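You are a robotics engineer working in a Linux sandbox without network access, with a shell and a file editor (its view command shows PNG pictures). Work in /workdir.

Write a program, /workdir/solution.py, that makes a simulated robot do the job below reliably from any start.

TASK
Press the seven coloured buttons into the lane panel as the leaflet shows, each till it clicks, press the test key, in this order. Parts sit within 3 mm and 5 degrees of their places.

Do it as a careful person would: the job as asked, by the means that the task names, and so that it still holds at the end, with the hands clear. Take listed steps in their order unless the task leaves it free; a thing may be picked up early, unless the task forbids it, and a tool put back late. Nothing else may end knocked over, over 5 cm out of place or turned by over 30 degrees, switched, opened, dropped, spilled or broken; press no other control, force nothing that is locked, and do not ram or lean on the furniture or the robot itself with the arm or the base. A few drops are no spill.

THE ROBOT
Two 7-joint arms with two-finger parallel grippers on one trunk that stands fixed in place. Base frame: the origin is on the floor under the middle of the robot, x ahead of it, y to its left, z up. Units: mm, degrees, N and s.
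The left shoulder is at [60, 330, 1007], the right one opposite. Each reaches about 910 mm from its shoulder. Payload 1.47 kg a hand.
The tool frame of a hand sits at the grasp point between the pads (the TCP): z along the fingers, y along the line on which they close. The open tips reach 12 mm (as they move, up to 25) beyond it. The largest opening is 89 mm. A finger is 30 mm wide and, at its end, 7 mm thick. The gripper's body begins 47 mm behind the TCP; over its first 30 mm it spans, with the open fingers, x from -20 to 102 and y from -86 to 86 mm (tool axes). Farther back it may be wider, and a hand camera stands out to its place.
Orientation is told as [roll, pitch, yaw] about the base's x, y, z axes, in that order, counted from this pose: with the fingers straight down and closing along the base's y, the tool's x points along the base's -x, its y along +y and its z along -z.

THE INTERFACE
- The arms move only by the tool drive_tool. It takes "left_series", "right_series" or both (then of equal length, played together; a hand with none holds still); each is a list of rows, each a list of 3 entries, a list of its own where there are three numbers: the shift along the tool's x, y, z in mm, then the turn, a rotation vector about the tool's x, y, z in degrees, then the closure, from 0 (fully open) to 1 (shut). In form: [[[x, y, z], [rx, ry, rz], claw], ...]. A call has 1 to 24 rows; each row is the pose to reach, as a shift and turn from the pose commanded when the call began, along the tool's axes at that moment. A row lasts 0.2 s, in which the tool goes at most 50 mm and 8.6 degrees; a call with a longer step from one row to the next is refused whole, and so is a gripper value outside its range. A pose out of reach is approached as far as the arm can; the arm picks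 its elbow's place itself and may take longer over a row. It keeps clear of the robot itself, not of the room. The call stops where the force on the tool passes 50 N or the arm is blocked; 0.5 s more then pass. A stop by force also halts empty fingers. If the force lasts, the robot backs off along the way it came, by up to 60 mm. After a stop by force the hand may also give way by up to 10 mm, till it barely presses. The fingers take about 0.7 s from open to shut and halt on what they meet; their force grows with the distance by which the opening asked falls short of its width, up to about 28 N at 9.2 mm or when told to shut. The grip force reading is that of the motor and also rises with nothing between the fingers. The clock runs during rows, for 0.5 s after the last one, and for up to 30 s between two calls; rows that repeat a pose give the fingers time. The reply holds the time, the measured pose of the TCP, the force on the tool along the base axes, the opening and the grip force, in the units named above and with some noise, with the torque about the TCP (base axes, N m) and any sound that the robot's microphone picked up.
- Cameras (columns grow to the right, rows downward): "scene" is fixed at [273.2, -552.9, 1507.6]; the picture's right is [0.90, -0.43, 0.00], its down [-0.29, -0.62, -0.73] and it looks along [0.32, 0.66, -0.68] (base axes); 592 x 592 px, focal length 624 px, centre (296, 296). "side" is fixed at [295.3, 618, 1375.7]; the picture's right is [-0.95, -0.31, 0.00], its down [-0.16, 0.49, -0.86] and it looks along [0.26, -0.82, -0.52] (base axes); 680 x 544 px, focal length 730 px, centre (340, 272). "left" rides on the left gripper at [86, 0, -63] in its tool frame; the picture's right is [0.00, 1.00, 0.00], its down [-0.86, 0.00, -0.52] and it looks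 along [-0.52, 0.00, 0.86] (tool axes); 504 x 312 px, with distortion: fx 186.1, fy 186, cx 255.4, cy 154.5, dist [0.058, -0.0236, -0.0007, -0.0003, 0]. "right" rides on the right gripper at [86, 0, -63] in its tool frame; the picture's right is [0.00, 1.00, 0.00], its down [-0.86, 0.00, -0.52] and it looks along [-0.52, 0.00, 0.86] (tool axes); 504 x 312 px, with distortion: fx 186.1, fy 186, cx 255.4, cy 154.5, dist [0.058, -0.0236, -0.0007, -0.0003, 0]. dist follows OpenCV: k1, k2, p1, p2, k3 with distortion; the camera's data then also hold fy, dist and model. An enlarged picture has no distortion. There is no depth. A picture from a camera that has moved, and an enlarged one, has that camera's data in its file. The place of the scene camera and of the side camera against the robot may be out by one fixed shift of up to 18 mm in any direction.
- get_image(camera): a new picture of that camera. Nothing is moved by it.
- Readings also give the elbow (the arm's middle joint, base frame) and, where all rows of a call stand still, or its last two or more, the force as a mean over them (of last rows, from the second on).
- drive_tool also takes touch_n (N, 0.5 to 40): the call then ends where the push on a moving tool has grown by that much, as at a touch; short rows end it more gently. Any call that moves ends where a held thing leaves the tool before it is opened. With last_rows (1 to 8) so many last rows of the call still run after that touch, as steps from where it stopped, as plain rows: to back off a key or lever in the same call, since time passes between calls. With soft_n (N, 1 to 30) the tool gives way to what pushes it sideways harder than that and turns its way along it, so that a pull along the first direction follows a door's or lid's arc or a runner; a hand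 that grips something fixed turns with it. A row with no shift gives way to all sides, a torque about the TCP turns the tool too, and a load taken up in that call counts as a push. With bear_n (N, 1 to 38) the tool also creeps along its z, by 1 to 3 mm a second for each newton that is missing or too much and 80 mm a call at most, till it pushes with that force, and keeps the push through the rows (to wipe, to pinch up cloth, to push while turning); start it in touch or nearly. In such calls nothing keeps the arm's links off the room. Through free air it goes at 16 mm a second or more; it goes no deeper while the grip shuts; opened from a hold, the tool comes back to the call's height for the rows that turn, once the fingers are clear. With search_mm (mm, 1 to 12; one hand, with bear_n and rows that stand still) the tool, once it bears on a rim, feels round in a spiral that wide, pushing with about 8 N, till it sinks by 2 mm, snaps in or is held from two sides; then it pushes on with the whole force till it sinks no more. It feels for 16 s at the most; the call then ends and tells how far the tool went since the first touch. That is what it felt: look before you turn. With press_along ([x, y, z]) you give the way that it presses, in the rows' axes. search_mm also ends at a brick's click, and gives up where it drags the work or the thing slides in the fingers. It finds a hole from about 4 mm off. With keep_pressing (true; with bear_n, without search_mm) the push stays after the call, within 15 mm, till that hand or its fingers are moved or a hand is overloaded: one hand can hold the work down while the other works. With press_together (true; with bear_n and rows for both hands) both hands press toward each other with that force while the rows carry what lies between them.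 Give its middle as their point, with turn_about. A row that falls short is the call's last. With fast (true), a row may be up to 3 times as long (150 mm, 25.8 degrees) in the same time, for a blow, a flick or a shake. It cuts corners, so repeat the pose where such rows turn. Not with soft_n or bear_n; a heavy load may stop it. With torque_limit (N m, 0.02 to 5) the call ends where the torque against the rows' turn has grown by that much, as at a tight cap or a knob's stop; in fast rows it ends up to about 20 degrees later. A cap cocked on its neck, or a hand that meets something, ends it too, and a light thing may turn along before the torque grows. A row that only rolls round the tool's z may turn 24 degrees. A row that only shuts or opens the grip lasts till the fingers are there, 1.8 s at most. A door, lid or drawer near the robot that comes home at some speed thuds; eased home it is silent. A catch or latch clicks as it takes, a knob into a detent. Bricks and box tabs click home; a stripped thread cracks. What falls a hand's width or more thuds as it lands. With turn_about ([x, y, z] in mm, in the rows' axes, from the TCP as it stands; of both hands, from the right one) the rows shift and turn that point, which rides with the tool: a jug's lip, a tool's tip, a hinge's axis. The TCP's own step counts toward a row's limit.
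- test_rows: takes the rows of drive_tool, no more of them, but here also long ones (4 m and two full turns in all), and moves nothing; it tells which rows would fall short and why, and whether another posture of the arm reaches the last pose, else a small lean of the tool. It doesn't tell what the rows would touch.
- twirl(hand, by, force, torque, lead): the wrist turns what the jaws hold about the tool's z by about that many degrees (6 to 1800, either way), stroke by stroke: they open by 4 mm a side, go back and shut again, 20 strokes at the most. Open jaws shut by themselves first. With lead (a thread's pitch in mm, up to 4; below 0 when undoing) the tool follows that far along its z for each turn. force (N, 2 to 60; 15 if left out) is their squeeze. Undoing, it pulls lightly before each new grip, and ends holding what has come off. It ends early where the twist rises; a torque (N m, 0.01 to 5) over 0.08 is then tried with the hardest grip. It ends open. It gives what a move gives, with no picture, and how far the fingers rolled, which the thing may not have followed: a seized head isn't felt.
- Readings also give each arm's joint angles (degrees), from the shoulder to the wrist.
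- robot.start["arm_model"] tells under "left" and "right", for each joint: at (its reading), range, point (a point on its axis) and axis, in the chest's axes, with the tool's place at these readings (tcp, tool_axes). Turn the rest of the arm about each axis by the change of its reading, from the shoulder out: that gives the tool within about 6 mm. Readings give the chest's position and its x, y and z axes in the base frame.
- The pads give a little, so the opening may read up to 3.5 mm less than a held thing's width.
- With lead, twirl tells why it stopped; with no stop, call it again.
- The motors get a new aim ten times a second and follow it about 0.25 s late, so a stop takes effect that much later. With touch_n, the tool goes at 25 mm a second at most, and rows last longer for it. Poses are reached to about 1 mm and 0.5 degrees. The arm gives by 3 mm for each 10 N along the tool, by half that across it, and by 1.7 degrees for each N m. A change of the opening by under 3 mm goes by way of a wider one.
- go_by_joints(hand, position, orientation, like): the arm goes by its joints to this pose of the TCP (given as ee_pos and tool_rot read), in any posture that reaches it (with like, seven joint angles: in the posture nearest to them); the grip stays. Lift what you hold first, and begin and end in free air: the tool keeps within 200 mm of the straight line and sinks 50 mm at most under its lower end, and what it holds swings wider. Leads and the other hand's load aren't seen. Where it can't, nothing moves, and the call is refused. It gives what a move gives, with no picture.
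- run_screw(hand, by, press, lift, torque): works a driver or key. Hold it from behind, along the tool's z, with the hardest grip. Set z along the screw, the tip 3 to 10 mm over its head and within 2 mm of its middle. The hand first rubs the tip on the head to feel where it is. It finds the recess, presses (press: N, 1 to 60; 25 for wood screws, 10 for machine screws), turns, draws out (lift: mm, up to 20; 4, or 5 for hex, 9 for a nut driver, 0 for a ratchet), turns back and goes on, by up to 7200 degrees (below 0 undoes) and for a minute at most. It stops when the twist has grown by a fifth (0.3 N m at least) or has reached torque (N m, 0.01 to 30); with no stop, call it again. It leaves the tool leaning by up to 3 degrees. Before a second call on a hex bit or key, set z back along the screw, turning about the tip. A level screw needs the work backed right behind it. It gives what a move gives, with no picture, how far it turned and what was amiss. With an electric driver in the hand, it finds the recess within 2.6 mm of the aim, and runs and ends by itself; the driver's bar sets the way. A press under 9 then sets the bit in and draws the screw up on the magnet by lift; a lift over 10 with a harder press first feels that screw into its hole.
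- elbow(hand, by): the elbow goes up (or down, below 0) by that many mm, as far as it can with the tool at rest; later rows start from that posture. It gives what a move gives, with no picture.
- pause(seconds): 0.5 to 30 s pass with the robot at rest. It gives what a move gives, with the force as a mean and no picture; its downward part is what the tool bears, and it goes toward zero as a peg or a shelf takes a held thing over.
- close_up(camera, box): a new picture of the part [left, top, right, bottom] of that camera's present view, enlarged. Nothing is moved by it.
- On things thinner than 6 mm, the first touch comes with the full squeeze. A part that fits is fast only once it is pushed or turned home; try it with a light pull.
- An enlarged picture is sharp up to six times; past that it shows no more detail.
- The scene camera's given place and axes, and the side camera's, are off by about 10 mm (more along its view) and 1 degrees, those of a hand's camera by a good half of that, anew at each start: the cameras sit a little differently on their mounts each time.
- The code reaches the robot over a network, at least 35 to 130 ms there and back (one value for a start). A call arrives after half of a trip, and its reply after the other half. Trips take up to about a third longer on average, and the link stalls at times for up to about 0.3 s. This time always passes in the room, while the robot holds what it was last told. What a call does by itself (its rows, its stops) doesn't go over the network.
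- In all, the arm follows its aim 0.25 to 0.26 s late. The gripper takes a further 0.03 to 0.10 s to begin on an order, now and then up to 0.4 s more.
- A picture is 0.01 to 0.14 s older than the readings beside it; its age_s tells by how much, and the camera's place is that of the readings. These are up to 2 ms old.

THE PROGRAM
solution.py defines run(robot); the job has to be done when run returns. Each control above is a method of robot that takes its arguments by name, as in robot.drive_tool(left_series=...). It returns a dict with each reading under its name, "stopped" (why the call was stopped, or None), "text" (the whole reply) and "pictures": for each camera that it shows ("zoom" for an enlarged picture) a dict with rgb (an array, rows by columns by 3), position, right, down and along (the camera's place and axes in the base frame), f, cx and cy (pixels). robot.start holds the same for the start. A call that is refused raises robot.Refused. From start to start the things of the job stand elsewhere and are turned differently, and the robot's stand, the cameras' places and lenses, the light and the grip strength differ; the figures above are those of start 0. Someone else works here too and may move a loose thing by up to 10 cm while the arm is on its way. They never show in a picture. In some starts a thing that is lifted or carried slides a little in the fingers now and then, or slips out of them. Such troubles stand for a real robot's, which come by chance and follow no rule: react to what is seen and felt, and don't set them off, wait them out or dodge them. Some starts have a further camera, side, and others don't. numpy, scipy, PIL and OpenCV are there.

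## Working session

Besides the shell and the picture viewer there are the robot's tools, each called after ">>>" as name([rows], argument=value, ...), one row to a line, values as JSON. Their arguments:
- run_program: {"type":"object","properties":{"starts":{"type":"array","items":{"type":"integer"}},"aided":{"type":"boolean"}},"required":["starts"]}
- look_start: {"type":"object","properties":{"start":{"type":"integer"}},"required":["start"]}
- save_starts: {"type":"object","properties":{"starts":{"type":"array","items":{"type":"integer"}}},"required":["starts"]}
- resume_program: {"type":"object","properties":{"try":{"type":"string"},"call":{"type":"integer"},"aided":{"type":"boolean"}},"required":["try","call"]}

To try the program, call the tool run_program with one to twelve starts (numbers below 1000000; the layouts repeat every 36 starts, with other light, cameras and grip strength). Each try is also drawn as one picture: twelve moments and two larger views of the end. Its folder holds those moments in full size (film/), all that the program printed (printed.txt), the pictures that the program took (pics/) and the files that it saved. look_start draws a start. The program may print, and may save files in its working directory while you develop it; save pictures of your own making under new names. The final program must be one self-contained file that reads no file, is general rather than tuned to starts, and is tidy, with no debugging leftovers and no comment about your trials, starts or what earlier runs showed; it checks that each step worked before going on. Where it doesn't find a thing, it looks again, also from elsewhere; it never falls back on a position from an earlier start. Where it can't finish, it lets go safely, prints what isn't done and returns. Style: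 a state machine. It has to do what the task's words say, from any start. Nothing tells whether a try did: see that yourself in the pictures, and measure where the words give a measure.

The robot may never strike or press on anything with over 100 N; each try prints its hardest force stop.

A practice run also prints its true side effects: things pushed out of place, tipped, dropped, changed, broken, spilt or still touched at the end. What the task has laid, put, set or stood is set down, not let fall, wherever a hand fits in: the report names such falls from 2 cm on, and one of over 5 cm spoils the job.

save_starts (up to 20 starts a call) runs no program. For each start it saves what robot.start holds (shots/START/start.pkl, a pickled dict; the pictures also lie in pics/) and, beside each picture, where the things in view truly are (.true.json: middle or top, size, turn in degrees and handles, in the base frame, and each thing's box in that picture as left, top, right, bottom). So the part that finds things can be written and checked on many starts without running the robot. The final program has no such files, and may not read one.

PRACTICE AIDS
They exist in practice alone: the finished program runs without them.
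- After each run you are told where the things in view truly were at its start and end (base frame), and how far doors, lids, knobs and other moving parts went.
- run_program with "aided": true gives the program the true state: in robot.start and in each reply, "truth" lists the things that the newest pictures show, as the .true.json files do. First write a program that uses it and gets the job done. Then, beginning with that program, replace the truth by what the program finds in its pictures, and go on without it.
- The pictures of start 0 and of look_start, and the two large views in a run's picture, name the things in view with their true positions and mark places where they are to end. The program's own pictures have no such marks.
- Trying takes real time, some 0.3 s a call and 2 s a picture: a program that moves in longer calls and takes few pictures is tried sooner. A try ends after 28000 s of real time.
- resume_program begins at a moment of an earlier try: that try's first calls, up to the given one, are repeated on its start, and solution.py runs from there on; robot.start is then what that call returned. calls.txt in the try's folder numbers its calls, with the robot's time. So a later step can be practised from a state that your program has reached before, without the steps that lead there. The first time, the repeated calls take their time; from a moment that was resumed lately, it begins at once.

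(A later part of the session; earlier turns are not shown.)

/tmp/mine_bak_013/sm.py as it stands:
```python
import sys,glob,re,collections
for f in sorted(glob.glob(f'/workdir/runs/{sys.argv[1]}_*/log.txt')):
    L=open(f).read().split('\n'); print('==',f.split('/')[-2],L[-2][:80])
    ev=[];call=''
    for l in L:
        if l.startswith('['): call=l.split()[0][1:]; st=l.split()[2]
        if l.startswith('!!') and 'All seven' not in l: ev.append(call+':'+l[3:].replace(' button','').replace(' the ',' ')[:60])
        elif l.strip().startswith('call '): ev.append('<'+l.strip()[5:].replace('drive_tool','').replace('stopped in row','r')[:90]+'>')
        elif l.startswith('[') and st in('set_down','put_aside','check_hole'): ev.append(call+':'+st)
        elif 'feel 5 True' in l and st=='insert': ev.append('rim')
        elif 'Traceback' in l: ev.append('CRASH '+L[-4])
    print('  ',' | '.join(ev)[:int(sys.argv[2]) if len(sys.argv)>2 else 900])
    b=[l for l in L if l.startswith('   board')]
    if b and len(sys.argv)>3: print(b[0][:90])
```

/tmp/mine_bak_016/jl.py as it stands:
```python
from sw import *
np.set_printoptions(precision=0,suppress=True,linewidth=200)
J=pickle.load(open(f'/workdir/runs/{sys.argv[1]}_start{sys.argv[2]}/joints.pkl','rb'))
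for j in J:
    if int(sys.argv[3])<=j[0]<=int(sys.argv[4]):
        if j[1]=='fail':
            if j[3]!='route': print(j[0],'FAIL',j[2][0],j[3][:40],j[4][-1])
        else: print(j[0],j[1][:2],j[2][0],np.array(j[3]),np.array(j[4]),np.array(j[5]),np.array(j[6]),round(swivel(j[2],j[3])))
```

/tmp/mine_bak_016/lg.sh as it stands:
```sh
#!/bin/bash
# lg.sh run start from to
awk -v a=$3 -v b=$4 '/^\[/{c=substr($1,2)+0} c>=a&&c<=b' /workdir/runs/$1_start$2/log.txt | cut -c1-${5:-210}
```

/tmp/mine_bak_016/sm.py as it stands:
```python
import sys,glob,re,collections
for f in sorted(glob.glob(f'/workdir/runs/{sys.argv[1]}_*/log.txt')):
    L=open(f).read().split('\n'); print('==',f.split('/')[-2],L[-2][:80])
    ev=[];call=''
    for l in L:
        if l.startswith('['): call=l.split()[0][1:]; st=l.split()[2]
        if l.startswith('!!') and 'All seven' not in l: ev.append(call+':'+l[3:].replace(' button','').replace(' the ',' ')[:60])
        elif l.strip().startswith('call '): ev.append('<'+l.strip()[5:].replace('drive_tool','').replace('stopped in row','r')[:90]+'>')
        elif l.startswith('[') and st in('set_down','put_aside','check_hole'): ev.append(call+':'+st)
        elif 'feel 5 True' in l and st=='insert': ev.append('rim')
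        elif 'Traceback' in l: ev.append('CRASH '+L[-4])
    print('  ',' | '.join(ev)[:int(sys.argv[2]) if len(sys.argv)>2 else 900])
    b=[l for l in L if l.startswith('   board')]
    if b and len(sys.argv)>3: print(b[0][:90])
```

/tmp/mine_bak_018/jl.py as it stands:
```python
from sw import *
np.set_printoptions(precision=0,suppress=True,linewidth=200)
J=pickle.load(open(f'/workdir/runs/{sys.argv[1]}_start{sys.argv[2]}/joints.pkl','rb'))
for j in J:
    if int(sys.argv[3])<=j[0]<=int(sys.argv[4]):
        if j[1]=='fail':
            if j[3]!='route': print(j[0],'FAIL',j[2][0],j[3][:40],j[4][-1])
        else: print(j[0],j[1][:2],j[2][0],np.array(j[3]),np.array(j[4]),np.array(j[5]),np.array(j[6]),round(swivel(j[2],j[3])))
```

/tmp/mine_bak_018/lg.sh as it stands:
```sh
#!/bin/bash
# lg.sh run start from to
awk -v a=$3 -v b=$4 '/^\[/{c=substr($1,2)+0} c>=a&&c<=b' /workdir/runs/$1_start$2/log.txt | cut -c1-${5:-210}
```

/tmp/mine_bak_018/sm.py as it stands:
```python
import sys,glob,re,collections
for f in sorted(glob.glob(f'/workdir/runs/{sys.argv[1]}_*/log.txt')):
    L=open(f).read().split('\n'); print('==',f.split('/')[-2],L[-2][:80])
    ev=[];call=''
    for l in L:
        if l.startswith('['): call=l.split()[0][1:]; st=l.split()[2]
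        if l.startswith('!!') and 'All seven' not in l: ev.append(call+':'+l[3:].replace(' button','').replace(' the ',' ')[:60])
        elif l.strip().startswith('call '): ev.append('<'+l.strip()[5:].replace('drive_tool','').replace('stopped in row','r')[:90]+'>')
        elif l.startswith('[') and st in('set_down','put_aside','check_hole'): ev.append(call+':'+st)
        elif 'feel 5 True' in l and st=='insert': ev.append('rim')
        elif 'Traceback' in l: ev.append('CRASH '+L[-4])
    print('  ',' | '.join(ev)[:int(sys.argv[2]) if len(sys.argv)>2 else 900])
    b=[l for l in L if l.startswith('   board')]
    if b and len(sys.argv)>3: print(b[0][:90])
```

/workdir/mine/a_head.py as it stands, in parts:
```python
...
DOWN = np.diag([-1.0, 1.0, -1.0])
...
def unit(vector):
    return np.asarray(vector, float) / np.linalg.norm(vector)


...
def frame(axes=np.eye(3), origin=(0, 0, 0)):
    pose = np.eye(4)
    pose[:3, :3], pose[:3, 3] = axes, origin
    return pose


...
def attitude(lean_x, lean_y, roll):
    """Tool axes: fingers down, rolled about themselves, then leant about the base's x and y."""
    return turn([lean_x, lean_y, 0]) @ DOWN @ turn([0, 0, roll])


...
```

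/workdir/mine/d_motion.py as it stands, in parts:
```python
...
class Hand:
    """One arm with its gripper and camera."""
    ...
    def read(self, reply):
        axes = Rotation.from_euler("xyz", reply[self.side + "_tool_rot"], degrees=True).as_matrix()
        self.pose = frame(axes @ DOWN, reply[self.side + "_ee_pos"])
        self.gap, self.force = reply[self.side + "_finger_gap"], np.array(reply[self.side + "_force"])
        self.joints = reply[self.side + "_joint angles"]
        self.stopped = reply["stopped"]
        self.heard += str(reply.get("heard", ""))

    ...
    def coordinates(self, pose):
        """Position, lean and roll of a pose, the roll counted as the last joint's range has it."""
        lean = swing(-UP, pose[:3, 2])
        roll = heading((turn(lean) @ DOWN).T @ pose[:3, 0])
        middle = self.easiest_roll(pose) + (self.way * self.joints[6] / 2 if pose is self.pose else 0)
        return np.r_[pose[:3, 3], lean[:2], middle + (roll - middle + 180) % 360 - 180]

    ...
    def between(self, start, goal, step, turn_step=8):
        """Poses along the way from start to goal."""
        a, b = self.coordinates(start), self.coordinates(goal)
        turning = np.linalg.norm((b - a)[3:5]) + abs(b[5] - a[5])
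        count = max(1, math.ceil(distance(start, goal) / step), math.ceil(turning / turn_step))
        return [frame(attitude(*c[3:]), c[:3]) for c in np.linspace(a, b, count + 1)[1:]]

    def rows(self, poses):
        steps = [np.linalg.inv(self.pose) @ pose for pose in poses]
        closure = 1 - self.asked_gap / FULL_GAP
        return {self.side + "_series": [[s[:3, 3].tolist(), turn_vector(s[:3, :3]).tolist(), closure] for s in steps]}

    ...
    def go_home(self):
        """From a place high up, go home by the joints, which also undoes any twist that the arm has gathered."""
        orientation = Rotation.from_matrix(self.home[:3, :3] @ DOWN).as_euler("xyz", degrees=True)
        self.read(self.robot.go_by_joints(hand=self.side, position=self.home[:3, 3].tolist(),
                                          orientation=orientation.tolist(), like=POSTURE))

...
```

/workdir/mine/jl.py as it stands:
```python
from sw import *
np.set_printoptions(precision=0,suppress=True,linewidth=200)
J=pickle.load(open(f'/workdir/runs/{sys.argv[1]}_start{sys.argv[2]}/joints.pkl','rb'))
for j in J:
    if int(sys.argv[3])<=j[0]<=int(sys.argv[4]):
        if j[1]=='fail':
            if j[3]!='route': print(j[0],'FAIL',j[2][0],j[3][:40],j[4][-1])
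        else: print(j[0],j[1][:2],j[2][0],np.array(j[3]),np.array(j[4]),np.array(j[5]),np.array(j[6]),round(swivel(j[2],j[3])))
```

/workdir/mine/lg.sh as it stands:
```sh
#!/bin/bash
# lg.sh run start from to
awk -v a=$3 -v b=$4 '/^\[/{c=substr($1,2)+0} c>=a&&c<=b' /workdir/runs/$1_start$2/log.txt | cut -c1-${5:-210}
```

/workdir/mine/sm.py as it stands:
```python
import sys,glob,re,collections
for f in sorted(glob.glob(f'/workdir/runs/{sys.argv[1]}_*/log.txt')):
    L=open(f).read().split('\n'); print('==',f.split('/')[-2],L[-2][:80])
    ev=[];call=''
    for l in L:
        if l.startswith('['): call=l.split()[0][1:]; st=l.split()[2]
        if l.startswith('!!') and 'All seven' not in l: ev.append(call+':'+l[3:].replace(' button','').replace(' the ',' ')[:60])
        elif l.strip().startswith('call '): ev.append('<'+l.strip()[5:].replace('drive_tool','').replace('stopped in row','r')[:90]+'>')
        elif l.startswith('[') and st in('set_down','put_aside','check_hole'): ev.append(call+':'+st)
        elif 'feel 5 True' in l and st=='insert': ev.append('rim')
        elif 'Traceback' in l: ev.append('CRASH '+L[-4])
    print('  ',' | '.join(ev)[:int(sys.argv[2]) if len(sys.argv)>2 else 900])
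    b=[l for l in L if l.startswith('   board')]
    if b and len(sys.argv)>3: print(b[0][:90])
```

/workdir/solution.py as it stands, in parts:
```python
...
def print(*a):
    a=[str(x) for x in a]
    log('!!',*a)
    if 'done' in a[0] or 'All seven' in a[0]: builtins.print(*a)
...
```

>>> run_program(starts=[203,204,205,206,207,208,209,210,212,215,226,238], aided=true)

```text
start 203: the program ran to its end; ended at 508 s after 323 calls; force stops 0; side effects: none; picture: runs/020_start203/film.png
truly, at the start (base frame, mm): red lane button middle [354.0, -115.0, 758.0], turned -66.0 degrees; white lane button middle [433.0, 113.0, 758.0], turned -36.0 degrees; green lane button middle [446.0, 207.0, 758.0], turned -158.0 degrees; yellow lane button middle [642.0, 55.0, 758.0], turned 72.0 degrees; blue lane button middle [446.0, -104.0, 758.0], turned -102.0 degrees; black lane button middle [373.0, 108.0, 758.0], turned 172.0 degrees; orange lane button middle [494.0, 71.0, 758.0], turned 85.0 degrees; test key middle [542.0, 160.0, 811.0], slid to -0.0 (shut 0.0, open 3.0); button holder middle [496.0, -20.0, 752.0], turned -90.0 degrees
truly, at the end (base frame, mm): red lane button middle [579.0, 340.0, 858.0], turned -112.0 degrees; white lane button middle [579.0, 280.0, 858.0], turned -52.0 degrees; green lane button middle [579.0, 220.0, 858.0], turned -143.0 degrees; yellow lane button middle [579.0, 160.0, 858.0], turned 79.0 degrees; blue lane button middle [545.0, 340.0, 809.0], turned -106.0 degrees; black lane button middle [545.0, 280.0, 809.0], turned 167.0 degrees; orange lane button middle [545.0, 220.0, 809.0], turned 87.0 degrees; test key middle [542.0, 160.0, 811.0], slid to -0.0 (shut 0.0, open 3.0); divider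 plate middle [506.0, 556.0, 792.0], turned 0.0 degrees; divider plate middle [506.0, 520.0, 792.0], turned 0.0 degrees; divider plate middle [506.0, 592.0, 792.0], turned 0.0 degrees; divider plate middle [506.0, 628.0, 792.0], turned 0.0 degrees; fork hood middle [536.0, -440.0, 768.0], turned -90.0 degrees; plate holder middle [506.0, 575.0, 758.0], turned -90.0 degrees; new tine middle [658.0, -580.0, 748.0], turned -91.0 degrees; new tine middle [710.0, -580.0, 748.0], turned -89.0 degrees
truly, parts that move: test key slides from 0 (shut) to 3 (open) mm: -0 at the start, -0 to 2 on the way, -0 at the end
All seven buttons clicked home and the test key is pressed.

start 204: the program ran to its end; ended at 600 s after 380 calls; force stops 0; side effects: none; picture: runs/020_start204/film.png
truly, at the start (base frame, mm): red lane button middle [412.0, 32.0, 758.0], turned -7.0 degrees; white lane button middle [468.0, -236.0, 758.0], turned -64.0 degrees; green lane button middle [359.0, -218.0, 758.0], turned -37.0 degrees; yellow lane button middle [700.0, -31.0, 758.0], turned 144.0 degrees; blue lane button middle [643.0, -214.0, 758.0], turned 3.0 degrees; black lane button middle [625.0, -69.0, 758.0], turned 91.0 degrees; orange lane button middle [342.0, -88.0, 758.0], turned 99.0 degrees; test key middle [542.0, 60.0, 811.0], slid to -0.0 (shut 0.0, open 3.0); button holder middle [496.0, -120.0, 752.0], turned -90.0 degrees
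truly, at the end (base frame, mm): red lane button middle [579.0, 240.0, 858.0], turned 50.0 degrees; white lane button middle [579.0, 180.0, 858.0], turned -74.0 degrees; green lane button middle [579.0, 120.0, 858.0], turned -36.0 degrees; yellow lane button middle [579.0, 60.0, 858.0], turned 105.0 degrees; blue lane button middle [545.0, 240.0, 809.0], turned 6.0 degrees; black lane button middle [545.0, 180.0, 809.0], turned 100.0 degrees; orange lane button middle [545.0, 120.0, 809.0], turned 95.0 degrees; test key middle [542.0, 60.0, 811.0], slid to -0.0 (shut 0.0, open 3.0); divider plate middle [506.0, 528.0, 792.0], turned 0.0 degrees; divider plate middle [506.0, 492.0, 792.0], turned 0.0 degrees; fork hood middle [536.0, -540.0, 768.0], turned -90.0 degrees; divider plate middle [506.0, 456.0, 792.0], turned 0.0 degrees; divider plate middle [506.0, 420.0, 792.0], turned 0.0 degrees; plate holder middle [506.0, 475.0, 758.0], turned -90.0 degrees; scrap tray middle [606.0, -425.0, 755.0], turned -90.0 degrees; square pot middle [516.0, 720.0, 785.0], turned -90.0 degrees
truly, parts that move: test key slides from 0 (shut) to 3 (open) mm: -0 at the start, -0 to 2 on the way, -0 at the end
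All seven buttons clicked home and the test key is pressed.

start 205: the program ran to its end; ended at 593 s after 384 calls; force stops 0; side effects: none; picture: runs/020_start205/film.png
truly, at the start (base frame, mm): red lane button middle [475.0, -257.0, 758.0], turned 140.0 degrees; white lane button middle [381.0, -248.0, 758.0], turned 72.0 degrees; green lane button middle [352.0, -158.0, 758.0], turned -29.0 degrees; yellow lane button middle [654.0, -78.0, 758.0], turned -12.0 degrees; blue lane button middle [609.0, -90.0, 758.0], turned -177.0 degrees; black lane button middle [338.0, 34.0, 758.0], turned -96.0 degrees; orange lane button middle [501.0, -46.0, 758.0], turned 169.0 degrees; test key middle [542.0, 10.0, 811.0], slid to -0.0 (shut 0.0, open 3.0); button holder middle [496.0, -170.0, 752.0], turned -90.0 degrees; divider plate middle [506.0, 370.0, 792.0], turned 0.0 degrees
truly, at the end (base frame, mm): red lane button middle [579.0, 190.0, 858.0], turned 124.0 degrees; white lane button middle [579.0, 130.0, 858.0], turned 81.0 degrees; green lane button middle [579.0, 70.0, 858.0], turned -48.0 degrees; yellow lane button middle [579.0, 10.0, 858.0], turned 49.0 degrees; blue lane button middle [545.0, 190.0, 809.0], turned -97.0 degrees; black lane button middle [545.0, 130.0, 809.0], turned -94.0 degrees; orange lane button middle [545.0, 70.0, 809.0], turned -117.0 degrees; test key middle [542.0, 10.0, 811.0], slid to -0.0 (shut 0.0, open 3.0); divider plate middle [506.0, 478.0, 792.0], turned 0.0 degrees; fork hood middle [536.0, -590.0, 768.0], turned -90.0 degrees; divider plate middle [506.0, 442.0, 792.0], turned 0.0 degrees; divider plate middle [506.0, 406.0, 792.0], turned 0.0 degrees; square pot middle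 [516.0, 670.0, 785.0], turned -90.0 degrees; scrap tray middle [606.0, -475.0, 755.0], turned -90.0 degrees; divider plate middle [506.0, 370.0, 792.0], turned 0.0 degrees; plate holder middle [506.0, 425.0, 758.0], turned -90.0 degrees
truly, parts that move: test key slides from 0 (shut) to 3 (open) mm: -0 at the start, -0 to 2.2 on the way, -0 at the end
All seven buttons clicked home and the test key is pressed.

start 206: the program ran to its end; ended at 609 s after 382 calls; force stops 0; side effects: none; picture: runs/020_start206/film.png
truly, at the start (base frame, mm): red lane button middle [678.0, 23.0, 758.0], turned 35.0 degrees; white lane button middle [419.0, 111.0, 758.0], turned -75.0 degrees; green lane button middle [681.0, -32.0, 758.0], turned 61.0 degrees; yellow lane button middle [554.0, -118.0, 758.0], turned 111.0 degrees; blue lane button middle [479.0, 78.0, 758.0], turned 137.0 degrees; black lane button middle [370.0, 53.0, 758.0], turned -114.0 degrees; orange lane button middle [488.0, 145.0, 758.0], turned 55.0 degrees; test key middle [542.0, 160.0, 811.0], slid to -0.0 (shut 0.0, open 3.0); button holder middle [496.0, -20.0, 752.0], turned -90.0 degrees; divider plate middle [506.0, 520.0, 792.0], turned 0.0 degrees
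truly, at the end (base frame, mm): red lane button middle [579.0, 340.0, 858.0], turned 64.0 degrees; white lane button middle [579.0, 280.0, 858.0], turned -81.0 degrees; green lane button middle [579.0, 220.0, 858.0], turned 72.0 degrees; yellow lane button middle [579.0, 160.0, 858.0], turned 102.0 degrees; blue lane button middle [545.0, 340.0, 809.0], turned -8.0 degrees; black lane button middle [545.0, 280.0, 809.0], turned -115.0 degrees; orange lane button middle [545.0, 220.0, 809.0], turned -50.0 degrees; test key middle [542.0, 160.0, 811.0], slid to -0.0 (shut 0.0, open 3.0); divider plate middle [506.0, 556.0, 792.0], turned 0.0 degrees; divider plate middle [506.0, 520.0, 792.0], turned 0.0 degrees; divider plate middle [506.0, 592.0, 792.0], turned 0.0 degrees; divider plate middle [506.0, 628.0, 792.0], turned 0.0 degrees; fork hood middle [536.0, -440.0, 768.0], turned -90.0 degrees; plate holder middle [506.0, 575.0, 758.0], turned -90.0 degrees; new tine middle [658.0, -580.0, 748.0], turned -91.0 degrees; new tine middle [710.0, -580.0, 748.0], turned -89.0 degrees
truly, parts that move: test key slides from 0 (shut) to 3 (open) mm: -0 at the start, -0 to 1.9 on the way, -0 at the end
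All seven buttons clicked home and the test key is pressed.

start 207: the program ran to its end; ended at 780 s after 474 calls; force stops 0; side effects: none; picture: runs/020_start207/film.png
truly, at the start (base frame, mm): red lane button middle [687.0, -32.0, 758.0], turned 54.0 degrees; white lane button middle [640.0, -228.0, 758.0], turned -171.0 degrees; green lane button middle [545.0, 3.0, 758.0], turned 36.0 degrees; yellow lane button middle [572.0, -219.0, 758.0], turned -179.0 degrees; blue lane button middle [723.0, -216.0, 758.0], turned 13.0 degrees; black lane button middle [743.0, -153.0, 758.0], turned -44.0 degrees; orange lane button middle [553.0, -54.0, 758.0], turned 109.0 degrees; test key middle [642.0, 60.0, 811.0], slid to -0.0 (shut 0.0, open 3.0); fork hood middle [636.0, -540.0, 768.0], turned -90.0 degrees
truly, at the end (base frame, mm): red lane button middle [679.0, 240.0, 858.0], turned 105.0 degrees; white lane button middle [679.0, 180.0, 858.0], turned -146.0 degrees; green lane button middle [679.0, 120.0, 858.0], turned 51.0 degrees; yellow lane button middle [679.0, 60.0, 858.0], turned -179.0 degrees; blue lane button middle [645.0, 240.0, 809.0], turned 22.0 degrees; black lane button middle [645.0, 180.0, 809.0], turned -69.0 degrees; orange lane button middle [645.0, 120.0, 809.0], turned 111.0 degrees; test key middle [642.0, 60.0, 811.0], slid to -0.0 (shut 0.0, open 3.0); divider plate middle [606.0, 528.0, 792.0], turned 0.0 degrees; divider plate middle [606.0, 492.0, 792.0], turned 0.0 degrees; divider plate middle [606.0, 456.0, 792.0], turned 0.0 degrees; fork hood middle [636.0, -540.0, 768.0], turned -90.0 degrees; divider plate middle [606.0, 420.0, 792.0], turned 0.0 degrees; plate holder middle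 [606.0, 475.0, 758.0], turned -90.0 degrees; square pot middle [616.0, 720.0, 785.0], turned -90.0 degrees; scrap tray middle [706.0, -425.0, 755.0], turned -90.0 degrees
truly, parts that move: test key slides from 0 (shut) to 3 (open) mm: -0 at the start, -0 to 2.1 on the way, -0 at the end
All seven buttons clicked home and the test key is pressed.

start 208: the program ran to its end; ended at 501 s after 346 calls; force stops 0; side effects: none; picture: runs/020_start208/film.png
truly, at the start (base frame, mm): red lane button middle [410.0, -273.0, 758.0], turned -102.0 degrees; white lane button middle [423.0, -76.0, 758.0], turned -107.0 degrees; green lane button middle [493.0, 1.0, 758.0], turned 30.0 degrees; yellow lane button middle [530.0, -270.0, 758.0], turned 110.0 degrees; blue lane button middle [689.0, -71.0, 758.0], turned 121.0 degrees; black lane button middle [394.0, -218.0, 758.0], turned 106.0 degrees; orange lane button middle [718.0, -231.0, 758.0], turned 126.0 degrees; test key middle [592.0, 10.0, 811.0], slid to -0.0 (shut 0.0, open 3.0); divider plate middle [556.0, 370.0, 792.0], turned 0.0 degrees
truly, at the end (base frame, mm): red lane button middle [629.0, 190.0, 858.0], turned -97.0 degrees; white lane button middle [629.0, 130.0, 858.0], turned -99.0 degrees; green lane button middle [629.0, 70.0, 858.0], turned 45.0 degrees; yellow lane button middle [629.0, 10.0, 858.0], turned 102.0 degrees; blue lane button middle [595.0, 190.0, 809.0], turned -138.0 degrees; black lane button middle [595.0, 130.0, 809.0], turned 109.0 degrees; orange lane button middle [595.0, 70.0, 809.0], turned 112.0 degrees; test key middle [592.0, 10.0, 811.0], slid to -0.0 (shut 0.0, open 3.0); divider plate middle [556.0, 478.0, 792.0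], turned 0.0 degrees; divider plate middle [556.0, 442.0, 792.0], turned 0.0 degrees; fork hood middle [586.0, -590.0, 768.0], turned -90.0 degrees; divider plate middle [556.0, 406.0, 792.0], turned 0.0 degrees; divider plate middle [556.0, 370.0, 792.0], turned 0.0 degrees; square pot middle [566.0, 670.0, 785.0], turned -90.0 degrees; plate holder middle [556.0, 425.0, 758.0], turned -90.0 degrees; scrap tray middle [656.0, -475.0, 755.0], turned -90.0 degrees
truly, parts that move: test key slides from 0 (shut) to 3 (open) mm: -0 at the start, -0 to 2.1 on the way, -0 at the end
All seven buttons clicked home and the test key is pressed.

start 209: the program ran to its end; ended at 542 s after 338 calls; force stops 0; side effects: none; picture: runs/020_start209/film.png
truly, at the start (base frame, mm): red lane button middle [537.0, -168.0, 758.0], turned -142.0 degrees; white lane button middle [774.0, -124.0, 758.0], turned 166.0 degrees; green lane button middle [707.0, 35.0, 758.0], turned -95.0 degrees; yellow lane button middle [501.0, 156.0, 758.0], turned -15.0 degrees; blue lane button middle [590.0, 101.0, 758.0], turned -82.0 degrees; black lane button middle [491.0, 75.0, 758.0], turned 83.0 degrees; orange lane button middle [556.0, 25.0, 758.0], turned -148.0 degrees; test key middle [642.0, 110.0, 811.0], slid to -0.0 (shut 0.0, open 3.0); button holder middle [596.0, -70.0, 752.0], turned -90.0 degrees
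truly, at the end (base frame, mm): red lane button middle [679.0, 290.0, 858.0], turned -168.0 degrees; white lane button middle [679.0, 230.0, 858.0], turned 155.0 degrees; green lane button middle [679.0, 170.0, 858.0], turned -93.0 degrees; yellow lane button middle [679.0, 110.0, 858.0], turned -25.0 degrees; blue lane button middle [645.0, 290.0, 809.0], turned -33.0 degrees; black lane button middle [645.0, 230.0, 809.0], turned 85.0 degrees; orange lane button middle [645.0, 170.0, 809.0], turned -133.0 degrees; test key middle [642.0, 110.0, 811.0], slid to -0.0 (shut 0.0, open 3.0); divider plate middle [606.0, 542.0, 792.0], turned 0.0 degrees; divider plate middle [606.0, 506.0, 792.0], turned 0.0 degrees; divider plate middle [606.0, 578.0, 792.0], turned 0.0 degrees; divider plate middle [606.0, 470.0, 792.0], turned 0.0 degrees; fork hood middle [636.0, -490.0, 768.0], turned -90.0 degrees; plate holder middle [606.0, 525.0, 758.0], turned -90.0 degrees; square pot middle [616.0, 770.0, 785.0], turned -90.0 degrees; new tine middle [758.0, -630.0, 748.0], turned -91.0 degrees
truly, parts that move: test key slides from 0 (shut) to 3 (open) mm: -0 at the start, -0 to 2 on the way, -0 at the end
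All seven buttons clicked home and the test key is pressed.

start 210: the program ran to its end; ended at 539 s after 342 calls; force stops 0; side effects: none; picture: runs/020_start210/film.png
truly, at the start (base frame, mm): red lane button middle [521.0, 64.0, 758.0], turned -178.0 degrees; white lane button middle [719.0, -223.0, 758.0], turned 23.0 degrees; green lane button middle [420.0, 77.0, 758.0], turned -94.0 degrees; yellow lane button middle [749.0, -132.0, 758.0], turned 138.0 degrees; blue lane button middle [688.0, -14.0, 758.0], turned 122.0 degrees; black lane button middle [378.0, -123.0, 758.0], turned 39.0 degrees; orange lane button middle [640.0, -20.0, 758.0], turned -150.0 degrees; test key middle [592.0, 60.0, 811.0], slid to -0.0 (shut 0.0, open 3.0); button holder middle [546.0, -120.0, 752.0], turned -90.0 degrees
truly, at the end (base frame, mm): red lane button middle [629.0, 240.0, 858.0], turned -175.0 degrees; white lane button middle [629.0, 180.0, 858.0], turned 36.0 degrees; green lane button middle [629.0, 120.0, 858.0], turned -92.0 degrees; yellow lane button middle [629.0, 60.0, 858.0], turned 111.0 degrees; blue lane button middle [595.0, 240.0, 809.0], turned 83.0 degrees; black lane button middle [595.0, 180.0, 809.0], turned 54.0 degrees; orange lane button middle [595.0, 120.0, 809.0], turned -45.0 degrees; test key middle [592.0, 60.0, 811.0], slid to -0.0 (shut 0.0, open 3.0); divider plate middle [556.0, 528.0, 792.0], turned 0.0 degrees; divider plate middle [556.0, 492.0, 792.0], turned 0.0 degrees; divider plate middle [556.0, 456.0, 792.0], turned 0.0 degrees; fork hood middle [586.0, -540.0, 768.0], turned -90.0 degrees; divider plate middle [556.0, 420.0, 792.0], turned 0.0 degrees; plate holder middle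 [556.0, 475.0, 758.0], turned -90.0 degrees; square pot middle [566.0, 720.0, 785.0], turned -90.0 degrees; scrap tray middle [656.0, -425.0, 755.0], turned -90.0 degrees
truly, parts that move: test key slides from 0 (shut) to 3 (open) mm: -0 at the start, -0 to 2.1 on the way, -0 at the end
All seven buttons clicked home and the test key is pressed.

start 212: the program ran to its end; ended at 553 s after 364 calls; force stops 0; side effects: none; picture: runs/020_start212/film.png
truly, at the start (base frame, mm): red lane button middle [448.0, 109.0, 758.0], turned -173.0 degrees; white lane button middle [675.0, -76.0, 758.0], turned -40.0 degrees; green lane button middle [611.0, 69.0, 758.0], turned -127.0 degrees; yellow lane button middle [506.0, -123.0, 758.0], turned -61.0 degrees; blue lane button middle [620.0, -80.0, 758.0], turned -54.0 degrees; black lane button middle [675.0, 77.0, 758.0], turned 161.0 degrees; orange lane button middle [453.0, -116.0, 758.0], turned 106.0 degrees; test key middle [542.0, 160.0, 811.0], slid to -0.0 (shut 0.0, open 3.0); button holder middle [496.0, -20.0, 752.0], turned -90.0 degrees; divider plate middle [506.0, 520.0, 792.0], turned 0.0 degrees
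truly, at the end (base frame, mm): red lane button middle [579.0, 340.0, 858.0], turned 167.0 degrees; white lane button middle [579.0, 280.0, 858.0], turned -55.0 degrees; green lane button middle [579.0, 220.0, 858.0], turned -77.0 degrees; yellow lane button middle [579.0, 160.0, 858.0], turned -72.0 degrees; blue lane button middle [545.0, 340.0, 809.0], turned 35.0 degrees; black lane button middle [545.0, 280.0, 809.0], turned 150.0 degrees; orange lane button middle [545.0, 220.0, 809.0], turned 99.0 degrees; test key middle [542.0, 160.0, 811.0], slid to -0.0 (shut 0.0, open 3.0); divider plate middle [506.0, 556.0, 792.0], turned 0.0 degrees; divider plate middle [506.0, 520.0, 792.0], turned 0.0 degrees; divider plate middle [506.0, 592.0, 792.0], turned 0.0 degrees; divider plate middle [506.0, 628.0, 792.0], turned 0.0 degrees; fork hood middle [536.0, -440.0, 768.0], turned -90.0 degrees; plate holder middle [506.0, 575.0, 758.0], turned -90.0 degrees; new tine middle [658.0, -580.0, 748.0], turned -91.0 degrees; new tine middle [710.0, -580.0, 748.0], turned -89.0 degrees
truly, parts that move: test key slides from 0 (shut) to 3 (open) mm: -0 at the start, -0 to 2 on the way, -0 at the end
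All seven buttons clicked home and the test key is pressed.

start 215: the program ran to its end; ended at 517 s after 339 calls; force stops 0; side effects: none; picture: runs/020_start215/film.png
truly, at the start (base frame, mm): red lane button middle [453.0, -11.0, 758.0], turned -157.0 degrees; white lane button middle [356.0, -41.0, 758.0], turned -91.0 degrees; green lane button middle [659.0, -160.0, 758.0], turned 56.0 degrees; yellow lane button middle [331.0, -132.0, 758.0], turned -91.0 degrees; blue lane button middle [505.0, -216.0, 758.0], turned -24.0 degrees; black lane button middle [425.0, -214.0, 758.0], turned -7.0 degrees; orange lane button middle [581.0, -26.0, 758.0], turned 143.0 degrees; test key middle [542.0, 60.0, 811.0], slid to -0.0 (shut 0.0, open 3.0); button holder middle [496.0, -120.0, 752.0], turned -90.0 degrees; divider plate middle [506.0, 420.0, 792.0], turned 0.0 degrees; divider plate middle [506.0, 456.0, 792.0], turned 0.0 degrees; divider plate middle [506.0, 492.0, 792.0], turned 0.0 degrees; plate holder middle [506.0, 475.0, 758.0], turned -90.0 degrees
truly, at the end (base frame, mm): red lane button middle [579.0, 240.0, 858.0], turned -143.0 degrees; white lane button middle [579.0, 180.0, 858.0], turned -91.0 degrees; green lane button middle [579.0, 120.0, 858.0], turned 69.0 degrees; yellow lane button middle [579.0, 60.0, 858.0], turned -90.0 degrees; blue lane button middle [545.0, 240.0, 809.0], turned -39.0 degrees; black lane button middle [545.0, 180.0, 809.0], turned -14.0 degrees; orange lane button middle [545.0, 120.0, 809.0], turned -104.0 degrees; test key middle [542.0, 60.0, 811.0], slid to -0.0 (shut 0.0, open 3.0); divider plate middle [506.0, 528.0, 792.0], turned 0.0 degrees; divider plate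 middle [506.0, 492.0, 792.0], turned 0.0 degrees; fork hood middle [536.0, -540.0, 768.0], turned -90.0 degrees; divider plate middle [506.0, 456.0, 792.0], turned 0.0 degrees; divider plate middle [506.0, 420.0, 792.0], turned 0.0 degrees; plate holder middle [506.0, 475.0, 758.0], turned -90.0 degrees; scrap tray middle [606.0, -425.0, 755.0], turned -90.0 degrees; square pot middle [516.0, 720.0, 785.0], turned -90.0 degrees
truly, parts that move: test key slides from 0 (shut) to 3 (open) mm: -0 at the start, -0 to 2 on the way, -0 at the end
All seven buttons clicked home and the test key is pressed.

start 226: the program ran to its end; ended at 630 s after 425 calls; force stops 0; side effects: none; picture: runs/020_start226/film.png
truly, at the start (base frame, mm): red lane button middle [454.0, -28.0, 758.0], turned 84.0 degrees; white lane button middle [730.0, -65.0, 758.0], turned 58.0 degrees; green lane button middle [498.0, 88.0, 758.0], turned 160.0 degrees; yellow lane button middle [622.0, -59.0, 758.0], turned 161.0 degrees; blue lane button middle [550.0, -264.0, 758.0], turned 138.0 degrees; black lane button middle [741.0, -171.0, 758.0], turned -69.0 degrees; orange lane button middle [414.0, -252.0, 758.0], turned -137.0 degrees; test key middle [592.0, 10.0, 811.0], slid to -0.0 (shut 0.0, open 3.0); button holder middle [546.0, -170.0, 752.0], turned -90.0 degrees
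truly, at the end (base frame, mm): red lane button middle [629.0, 190.0, 858.0], turned 86.0 degrees; white lane button middle [629.0, 130.0, 858.0], turned -158.0 degrees; green lane button middle [629.0, 70.0, 858.0], turned 147.0 degrees; yellow lane button middle [629.0, 10.0, 858.0], turned -139.0 degrees; blue lane button middle [595.0, 190.0, 809.0], turned 122.0 degrees; black lane button middle [595.0, 130.0, 809.0], turned -77.0 degrees; orange lane button middle [595.0, 70.0, 809.0], turned -122.0 degrees; test key middle [592.0, 10.0, 811.0], slid to -0.0 (shut 0.0, open 3.0); divider plate middle [556.0, 478.0, 792.0], turned 0.0 degrees; divider plate middle [556.0, 442.0, 792.0], turned 0.0 degrees; fork hood middle [586.0, -590.0, 768.0], turned -90.0 degrees; divider plate middle [556.0, 406.0, 792.0], turned 0.0 degrees; square pot middle [566.0, 670.0, 785.0], turned -90.0 degrees; divider plate middle [556.0, 370.0, 792.0], turned 0.0 degrees; plate holder middle [556.0, 425.0, 758.0], turned -90.0 degrees; scrap tray middle [656.0, -475.0, 755.0], turned -90.0 degrees
truly, parts that move: test key slides from 0 (shut) to 3 (open) mm: -0 at the start, -0 to 2.1 on the way, -0 at the end
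All seven buttons clicked home and the test key is pressed.

start 238: the program ran to its end; ended at 724 s after 474 calls; force stops 0; side effects: none; picture: runs/020_start238/film.png
truly, at the start (base frame, mm): red lane button middle [531.0, 137.0, 759.0], turned -71.0 degrees; white lane button middle [630.0, -20.0, 758.0], turned 167.0 degrees; green lane button middle [404.0, -51.0, 758.0], turned -115.0 degrees; yellow lane button middle [332.0, 78.0, 758.0], turned -27.0 degrees; blue lane button middle [646.0, 120.0, 758.0], turned 60.0 degrees; black lane button middle [334.0, 146.0, 758.0], turned -89.0 degrees; orange lane button middle [595.0, 121.0, 758.0], turned -147.0 degrees; test key middle [542.0, 210.0, 811.0], slid to -0.0 (shut 0.0, open 3.0); divider plate middle [506.0, 570.0, 792.0], turned 0.0 degrees; divider plate middle [506.0, 606.0, 792.0], turned 0.0 degrees; divider plate middle [506.0, 642.0, 792.0], turned 0.0 degrees; divider plate middle [506.0, 678.0, 792.0], turned 0.0 degrees; plate holder middle [506.0, 625.0, 758.0], turned -90.0 degrees; button holder middle [496.0, 30.0, 752.0], turned -90.0 degrees
truly, at the end (base frame, mm): red lane button middle [579.0, 390.0, 858.0], turned -143.0 degrees; white lane button middle [579.0, 330.0, 858.0], turned -176.0 degrees; green lane button middle [579.0, 270.0, 858.0], turned -105.0 degrees; yellow lane button middle [579.0, 210.0, 858.0], turned -40.0 degrees; blue lane button middle [545.0, 390.0, 809.0], turned 71.0 degrees; black lane button middle [545.0, 330.0, 809.0], turned -98.0 degrees; orange lane button middle [545.0, 270.0, 809.0], turned -150.0 degrees; test key middle [542.0, 210.0, 811.0], slid to -0.0 (shut 0.0, open 3.0); divider plate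 middle [506.0, 570.0, 792.0], turned 0.0 degrees; divider plate middle [506.0, 606.0, 792.0], turned 0.0 degrees; divider plate middle [506.0, 642.0, 792.0], turned 0.0 degrees; divider plate middle [506.0, 678.0, 792.0], turned 0.0 degrees; fork hood middle [536.0, -390.0, 768.0], turned -90.0 degrees; new tine middle [658.0, -530.0, 748.0], turned -91.0 degrees; plate holder middle [506.0, 625.0, 758.0], turned -90.0 degrees; new tine middle [710.0, -530.0, 748.0], turned -89.0 degrees
truly, parts that move: test key slides from 0 (shut) to 3 (open) mm: -0 at the start, -0 to 2.2 on the way, -0 at the end
All seven buttons clicked home and the test key is pressed.
```

```bash
cd /workdir/mine; python sm.py 020 1200; grep -hE 'feel (24|18|30|12)' /workdir/runs/020_*/log.txt | cut -c1-150
```

```text
== 020_start203 END 508.0 calls 323 real 576 cpu 83
   rim | rim
== 020_start204 END 600.3 calls 380 real 697 cpu 104
   111:approach: red is no longer where it was | rim
== 020_start205 END 592.7 calls 384 real 668 cpu 98
   135:locate: white is not in sight
== 020_start206 END 608.5 calls 382 real 720 cpu 105
   rim | 222:approach: blue is no longer where it was | 273:set_down
== 020_start207 END 779.6 calls 474 real 871 cpu 167
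   rim | 249:approach: black is no longer where it was | 303:set_down | 330:set_down | 357:set_down | 391:set_down
== 020_start208 END 501.2 calls 346 real 568 cpu 78
   rim
== 020_start209 END 542.4 calls 338 real 605 cpu 88
   173:set_down | rim
== 020_start210 END 538.5 calls 342 real 659 cpu 90
   232:set_down
== 020_start212 END 552.8 calls 364 real 659 cpu 103
   
== 020_start215 END 517.4 calls 339 real 584 cpu 78
   rim | rim | rim
== 020_start226 END 629.7 calls 425 real 817 cpu 146
   215:set_down
== 020_start238 END 723.8 calls 474 real 798 cpu 131
   114:carry: there is no way on with red | 128:put_aside | 131:set_down | 167:set_down | 330:approach: blue is no longer where it was
```

```bash
cd /workdir/mine; ./lg.sh 020 207 240 420 200 | grep -vE 'spots|board|cpu|feel|err'; echo; ./lg.sh 020 238 95 135 230 | grep -vE 'spots|board|cpu'; python jl.py 020 238 100 131 | cut -c1-150
```

```text
[244 376s] advance blue right tries 1
[244 376s] locate black right tries 0
     best_sighting black 0.9 [ 743.5 -153.8  758.1] tilt 0 0
[248 381s] choose black right tries 1
   plan right follow 0 cost -11 take [ 743.5 -153.8  786.6    0.     0.   120. ] put [622.5 179.3 825.2  -0.1 -55.1 120.1] grip [-0.   0.  28.5]
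[249 381s] approach black right tries 1
     best_sighting black -0.01 [ 743.5 -153.8  758.1] tilt 0 0
!! approach: the black button is no longer where it was
[252 390s] recover black right tries 2
[254 394s] survey black right tries 2
[282 421s] locate black right tries 2
     best_sighting None 0.09 [364.5 130.2 756.3] tilt 154 137
     best_sighting black 0.86 [ 718.6 -231.1  752.1] tilt 90 72
[290 438s] choose black right tries 3
   plan right follow 2 cost -6 take [ 721.4 -222.5  771.1    0.     0.   107.9] put [508.  149.4 771.2   0.    0.  135. ] grip [-9.  0. 19.]
[291 438s] approach black right tries 3
     best_sighting black 0.85 [ 718.4 -230.9  751.9] tilt 90 72
[294 463s] grasp black right tries 3
   gap 23.7 grip [-9.   0.  19.1]
[301 475s] carry black right tries 3
[303 480s] set_down black right tries 3
     in_fingers 0.85 [-8.8  0.7 19.1] exp [-9.  -0.  19.1] true [-8.4 -0.4 18.7] swivel 0.8
[311 493s] locate black right tries 3
     best_sighting black 0.83 [503.8 141.  752.2] tilt 90 44
[315 496s] choose black right tries 4
   plan right follow 2 cost -7 take [510.2 147.3 771.2   0.    0.  135.5] put [508.  149.4 771.2   0.    0.  135. ] grip [-9.  0. 19.]
[316 496s] approach black right tries 4
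     best_sighting black 0.83 [503.6 141.2 751.7] tilt 90 45
[319 521s] grasp black right tries 4
   gap 23.8 grip [-9.   0.  18.7]
[328 535s] carry black right tries 4
[330 537s] set_down black right tries 4
     in_fingers 0.84 [-9.   0.4 18.4] exp [-9.  -0.  18.7] true [-8.7 -0.  18. ] swivel 1.3
[338 549s] locate black right tries 4
     best_sighting black 0.84 [504.  141.4 752.3] tilt 90 45
[342 552s] choose black right tries 5
   plan right follow 2 cost -7 take [510.4 147.7 771.3   0.    0.  135.4] put [508.  149.4 771.2   0.    0.  135. ] grip [-9.  0. 19.]
[343 552s] approach black right tries 5
     best_sighting black 0.85 [503.6 141.6 751.8] tilt 90 45
[346 569s] grasp black right tries 5
   gap 23.4 grip [-8.1  0.  18.4]
[355 583s] carry black right tries 5
[357 584s] set_down black right tries 5
     in_fingers 0.85 [-8.1  0.7 18.9] exp [-8.1 -0.  18.4] true [-7.8 -0.3 18.1] swivel 1.0
[365 597s] locate black right tries 5
     best_sighting black 0.85 [502.1 142.5 752.3] tilt 90 45
[369 600s] choose black right tries 6
   plan left follow 1 cost -3 take [ 509.5  149.8  772.5  -16.9   17.  -224.8] put [ 528.7  135.1  768.5   46.7  -46.7 -225. ] grip [-1.2  0.  22.7]
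[373 610s] locate black left tries 6
     best_sighting black 0.86 [501.4 142.2 751.9] tilt 90 45
[377 614s] choose black left tries 7
   plan left follow 1 cost -3 take [ 508.7  149.5  772.1  -17.    17.  -225. ] put [ 528.7  135.1  768.5   46.7  -46.7 -225. ] grip [-1.2  0.  22.7]
[378 614s] approach black left tries 7
     best_sighting black 0.87 [501.2 142.8 751.2] tilt 90 46
[381 623s] grasp black left tries 7
   gap 23.7 grip [-1.3  0.  22.4]
[389 636s] carry black left tries 7
[391 639s] set_down black left tries 7
     in_fingers 0.83 [-1.4  0.4 21.7] exp [-1.3 -0.  22.4] true [-0.9  0.1 21.3] swivel 0.5
[399 651s] locate black left tries 7
     best_sighting black 0.83 [543.8 148.1 758. ] tilt 0 0
[403 656s] choose black left tries 8
   plan left follow 0 cost -7 take [ 543.8  148.1  786.5    0.     0.  -135. ] put [ 622.   179.5  825.1   -0.   -55.1 -135. ] grip [-0.   0.  28.5]
[404 656s] approach black left tries 8
     best_sighting black 0.85 [543.9 148.6 757.4] tilt 0 0
[407 665s] grasp black left tries 8
   gap 23.5 grip [-0.8  0.  28.2]
[416 679s] carry black left tries 8
[418 682s] insert black left tries 8
     in_fingers 0.81 [-0.8  0.4 28.2] exp [-0.8  0.  28.2] true [-1.4  0.  27.7] swivel 0.6

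[97 127s] locate red right tries 0
     best_sighting red 0.9 [531.9 136.  758.4] tilt 151 168
   err [ 0.9 -1.  -0.6] tilt 151
[101 136s] choose red right tries 1
     tests failed {'r the arm would meet the other arm': 1}
   plan right follow 2 cost 20 take [546.8 131.9 785.9  30.3  21.5 288.7] put [442.2 264.2 773.6  36.   -0.   90. ] grip [12.1  0.  29.1]
[103 136s] approach red right tries 1
     best_sighting red 0.81 [531.2 136.2 758.9] tilt 151 167
   err [ 0.2 -0.8 -0.1] tilt 151
[107 159s] grasp red right tries 1
     feel 5 False rest [-0.   0.1 -0.2] F [0.6 0.2 0.7]  
   gap 15.5 grip [12.1  0.  29.3]
[114 171s] carry red right tries 1
     no route right [544.9 131.3 821.6  30.5  21.5 288.7] [442.2 264.2 813.6  36.   -0.   90. ] rooms 11.4 38.4
     tests failed {'r joint 7 at its end ': 12}
!! carry: there is no way on with the red button
[126 171s] recover red right tries 2
[128 178s] put_aside red right tries 2
[131 187s] set_down red right tries 2
     in_fingers 0.83 [11.5  1.4 30.2] exp [12.1  0.  29.3] true [11.   0.3 30.2] swivel 1.0
     feel 2.5 True rest [ 3.1  0.1 -7.4] F [-0.8  0.5 -0.3]  
100 dr r [ 50.  34.  13.  99. -54.  59.  45.] [448. 124. 832.] [  36.    9. -128.] [ 184. -163. 1224.] 7
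102 FAIL r the arm would meet the other arm [314. 299. 806.  -0. -36. 180.]
105 dr r [ 24.  42.  18.  87.  11.  48. 101.] [534. 116. 821.] [  1. -21. 109.] [ 267. -219. 1192.] 12
106 dr r [ 18.  54.  19.  69.  24.  64. 127.] [561. 111. 819.] [ 32. -21.  66.] [ 310. -230. 1139.] 15
108 dr r [ 19.  54.  19.  71.  25.  62. 127.] [556. 117. 809.] [ 32. -21.  65.] [ 306. -228. 1141.] 15
109 dr r [ 19.  54.  19.  70.  25.  62. 127.] [557. 118. 810.] [ 32. -21.  65.] [ 308. -227. 1138.] 15
110 dr r [ 19.  54.  19.  71.  25.  62. 127.] [556. 118. 810.] [ 32. -21.  65.] [ 309. -229. 1141.] 16
111 dr r [ 20.  56.  19.  72.  25.  59. 126.] [546. 132. 787.] [ 32. -21.  65.] [ 308. -220. 1127.] 16
112 dr r [ 20.  56.  19.  72.  25.  59. 126.] [546. 132. 786.] [ 32. -21.  65.] [ 308. -220. 1127.] 16
113 dr r [ 20.  56.  19.  72.  25.  59. 126.] [546. 132. 787.] [ 32. -21.  65.] [ 308. -220. 1127.] 16
114 dr r [ 20.  52.  19.  72.  25.  61. 128.] [545. 131. 822.] [ 32. -21.  65.] [ 301. -222. 1147.] 15
115 FAIL r joint 7 at its end  [442. 264. 814.  36.  -0.  90.]
116 FAIL r joint 7 at its end  [442. 264. 814.  36.  -0.  90.]
117 FAIL r joint 7 at its end  [442. 264. 814.  36.  -0.  90.]
118 FAIL r joint 7 at its end  [442. 264. 814.  36.  -0.  90.]
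119 FAIL r joint 7 at its end  [442. 264. 814.  36.  -0.  90.]
120 FAIL r joint 7 at its end  [442. 264. 814.  36.  -0.  90.]
121 FAIL r joint 7 at its end  [442. 264. 814.  36.  -0.  90.]
122 FAIL r joint 7 at its end  [442. 264. 814.  36.  -0.  90.]
123 FAIL r joint 7 at its end  [442. 264. 814.  36.  -0.  90.]
124 FAIL r joint 7 at its end  [442. 264. 814.  36.  -0.  90.]
125 FAIL r joint 7 at its end  [442. 264. 814.  36.  -0.  90.]
126 FAIL r joint 7 at its end  [442. 264. 814.  36.  -0.  90.]
128 dr r [ 18.  50.  19.  70.  25.  66. 128.] [559. 111. 853.] [ 32. -21.  65.] [ 296. -231. 1156.] 14
130 dr r [ 64.  37.   4.  95. -34.  38. 117.] [358. 258. 823.] [-16.  18. 153.] [ 152. -132. 1208.] 2
131 dr r [ 75.  48.   1.  78. -46.  53. 103.] [337. 299. 813.] [   0.   36. -180.] [ 127.  -86. 1165.] 1
```

```bash
cd /workdir/mine; cat a_head.py b_vision.py c_things.py d_motion.py > ../solution.py; cat >> ../solution.py <<'E'

def run(robot):
    h=Hand(robot,'right')
    start=frame(attitude(30.5,21.5,288.7),[545,-170,1000]); goal=frame(attitude(36,0,90),[442,-100,1000])
    o=Rotation.from_matrix(start[:3,:3]@DOWN).as_euler('xyz',degrees=True)
    l=Hand(robot,'left'); l.go_home()
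    h.read(robot.go_by_joints(hand='right',position=start[:3,3].tolist(),orientation=o.tolist(),like=[0,40,19,72,25,61,128]))
    print(h.joints,h.coordinates(h.pose).round(),h.coordinates(goal).round())
    R=h.rows(h.between(h.pose,goal,1000,70))
    print([np.round(r[1]).tolist() for r in R['right_series']]); print(robot.test_rows(**R)['text'][:200])
    last=np.zeros(3)
    for r in R['right_series']:
        v=np.array(r[1])
        if np.linalg.norm(v-last)>180: v-=360*unit(v)
        last=v; r[1]=v.tolist()
    print([np.round(r[1]).tolist() for r in R['right_series']]); print(robot.test_rows(**R)['text'][:200])
E
```

```text
(no output)
```

>>> run_program(starts=[238], aided=true)

```text
start 238: the program ran to its end; ended at 12 s after 4 calls; force stops 0; side effects: none; picture: runs/021_start238/film.png
truly, at the start (base frame, mm): red lane button middle [531.0, 137.0, 759.0], turned -71.0 degrees; white lane button middle [630.0, -20.0, 758.0], turned 167.0 degrees; green lane button middle [404.0, -51.0, 758.0], turned -115.0 degrees; yellow lane button middle [332.0, 78.0, 758.0], turned -27.0 degrees; blue lane button middle [646.0, 120.0, 758.0], turned 60.0 degrees; black lane button middle [334.0, 146.0, 758.0], turned -89.0 degrees; orange lane button middle [595.0, 121.0, 758.0], turned -147.0 degrees; test key middle [542.0, 210.0, 811.0], slid to -0.0 (shut 0.0, open 3.0); divider plate middle [506.0, 570.0, 792.0], turned 0.0 degrees; divider plate middle [506.0, 606.0, 792.0], turned 0.0 degrees; divider plate middle [506.0, 642.0, 792.0], turned 0.0 degrees; divider plate middle [506.0, 678.0, 792.0], turned 0.0 degrees; plate holder middle [506.0, 625.0, 758.0], turned -90.0 degrees; button holder middle [496.0, 30.0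, 752.0], turned -90.0 degrees
truly, at the end (base frame, mm): red lane button middle [531.0, 137.0, 759.0], turned -71.0 degrees; white lane button middle [630.0, -20.0, 758.0], turned 167.0 degrees; green lane button middle [404.0, -51.0, 758.0], turned -115.0 degrees; yellow lane button middle [332.0, 78.0, 758.0], turned -27.0 degrees; blue lane button middle [646.0, 120.0, 758.0], turned 60.0 degrees; black lane button middle [334.0, 146.0, 758.0], turned -89.0 degrees; orange lane button middle [595.0, 121.0, 758.0], turned -147.0 degrees; test key middle [542.0, 210.0, 811.0], slid to -0.0 (shut 0.0, open 3.0); divider plate middle [506.0, 570.0, 792.0], turned 0.0 degrees; scrap tray middle [606.0, -275.0, 755.0], turned -90.0 degrees; divider plate middle [506.0, 606.0, 792.0], turned 0.0 degrees; divider plate middle [506.0, 642.0, 792.0], turned 0.0 degrees; divider plate middle [506.0, 678.0, 792.0], turned 0.0 degrees; button holder middle [496.0, 30.0, 752.0], turned -90.0 degrees; plate holder middle [506.0, 625.0, 758.0], turned -90.0 degrees; leaflet middle [804.0, 131.0, 873.0], turned -90.0 degrees
truly, parts that move: test key slides from 0 (shut) to 3 (open) mm: -0 at the start, -0 to -0 on the way, -0 at the end
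[-17.4, 22.5, 26.2, 89.0, 23.2, 89.0, 113.1] [ 545. -170. 1000.   31.   22.  289.] [ 442. -100. 1000.   36.   -0.   90.]
[[5.0, -1.0, -51.0], [11.0, 4.0, -102.0], [16.0, 15.0, -153.0], [-11.0, -27.0, 152.0]]
right hand would fall short: row 4 (row 4: joint 7 at its end (1 is at the shoulder); short by 6.0 mm and 64.0 degrees; another posture of the arm reaches the last pose)
[[5.0, -1.0, -51.0], [11.0, 4.0, -102.0], [16.0, 15.0, -153.0], [15.0, 35.0, -201.0]]
every row is in reach
```

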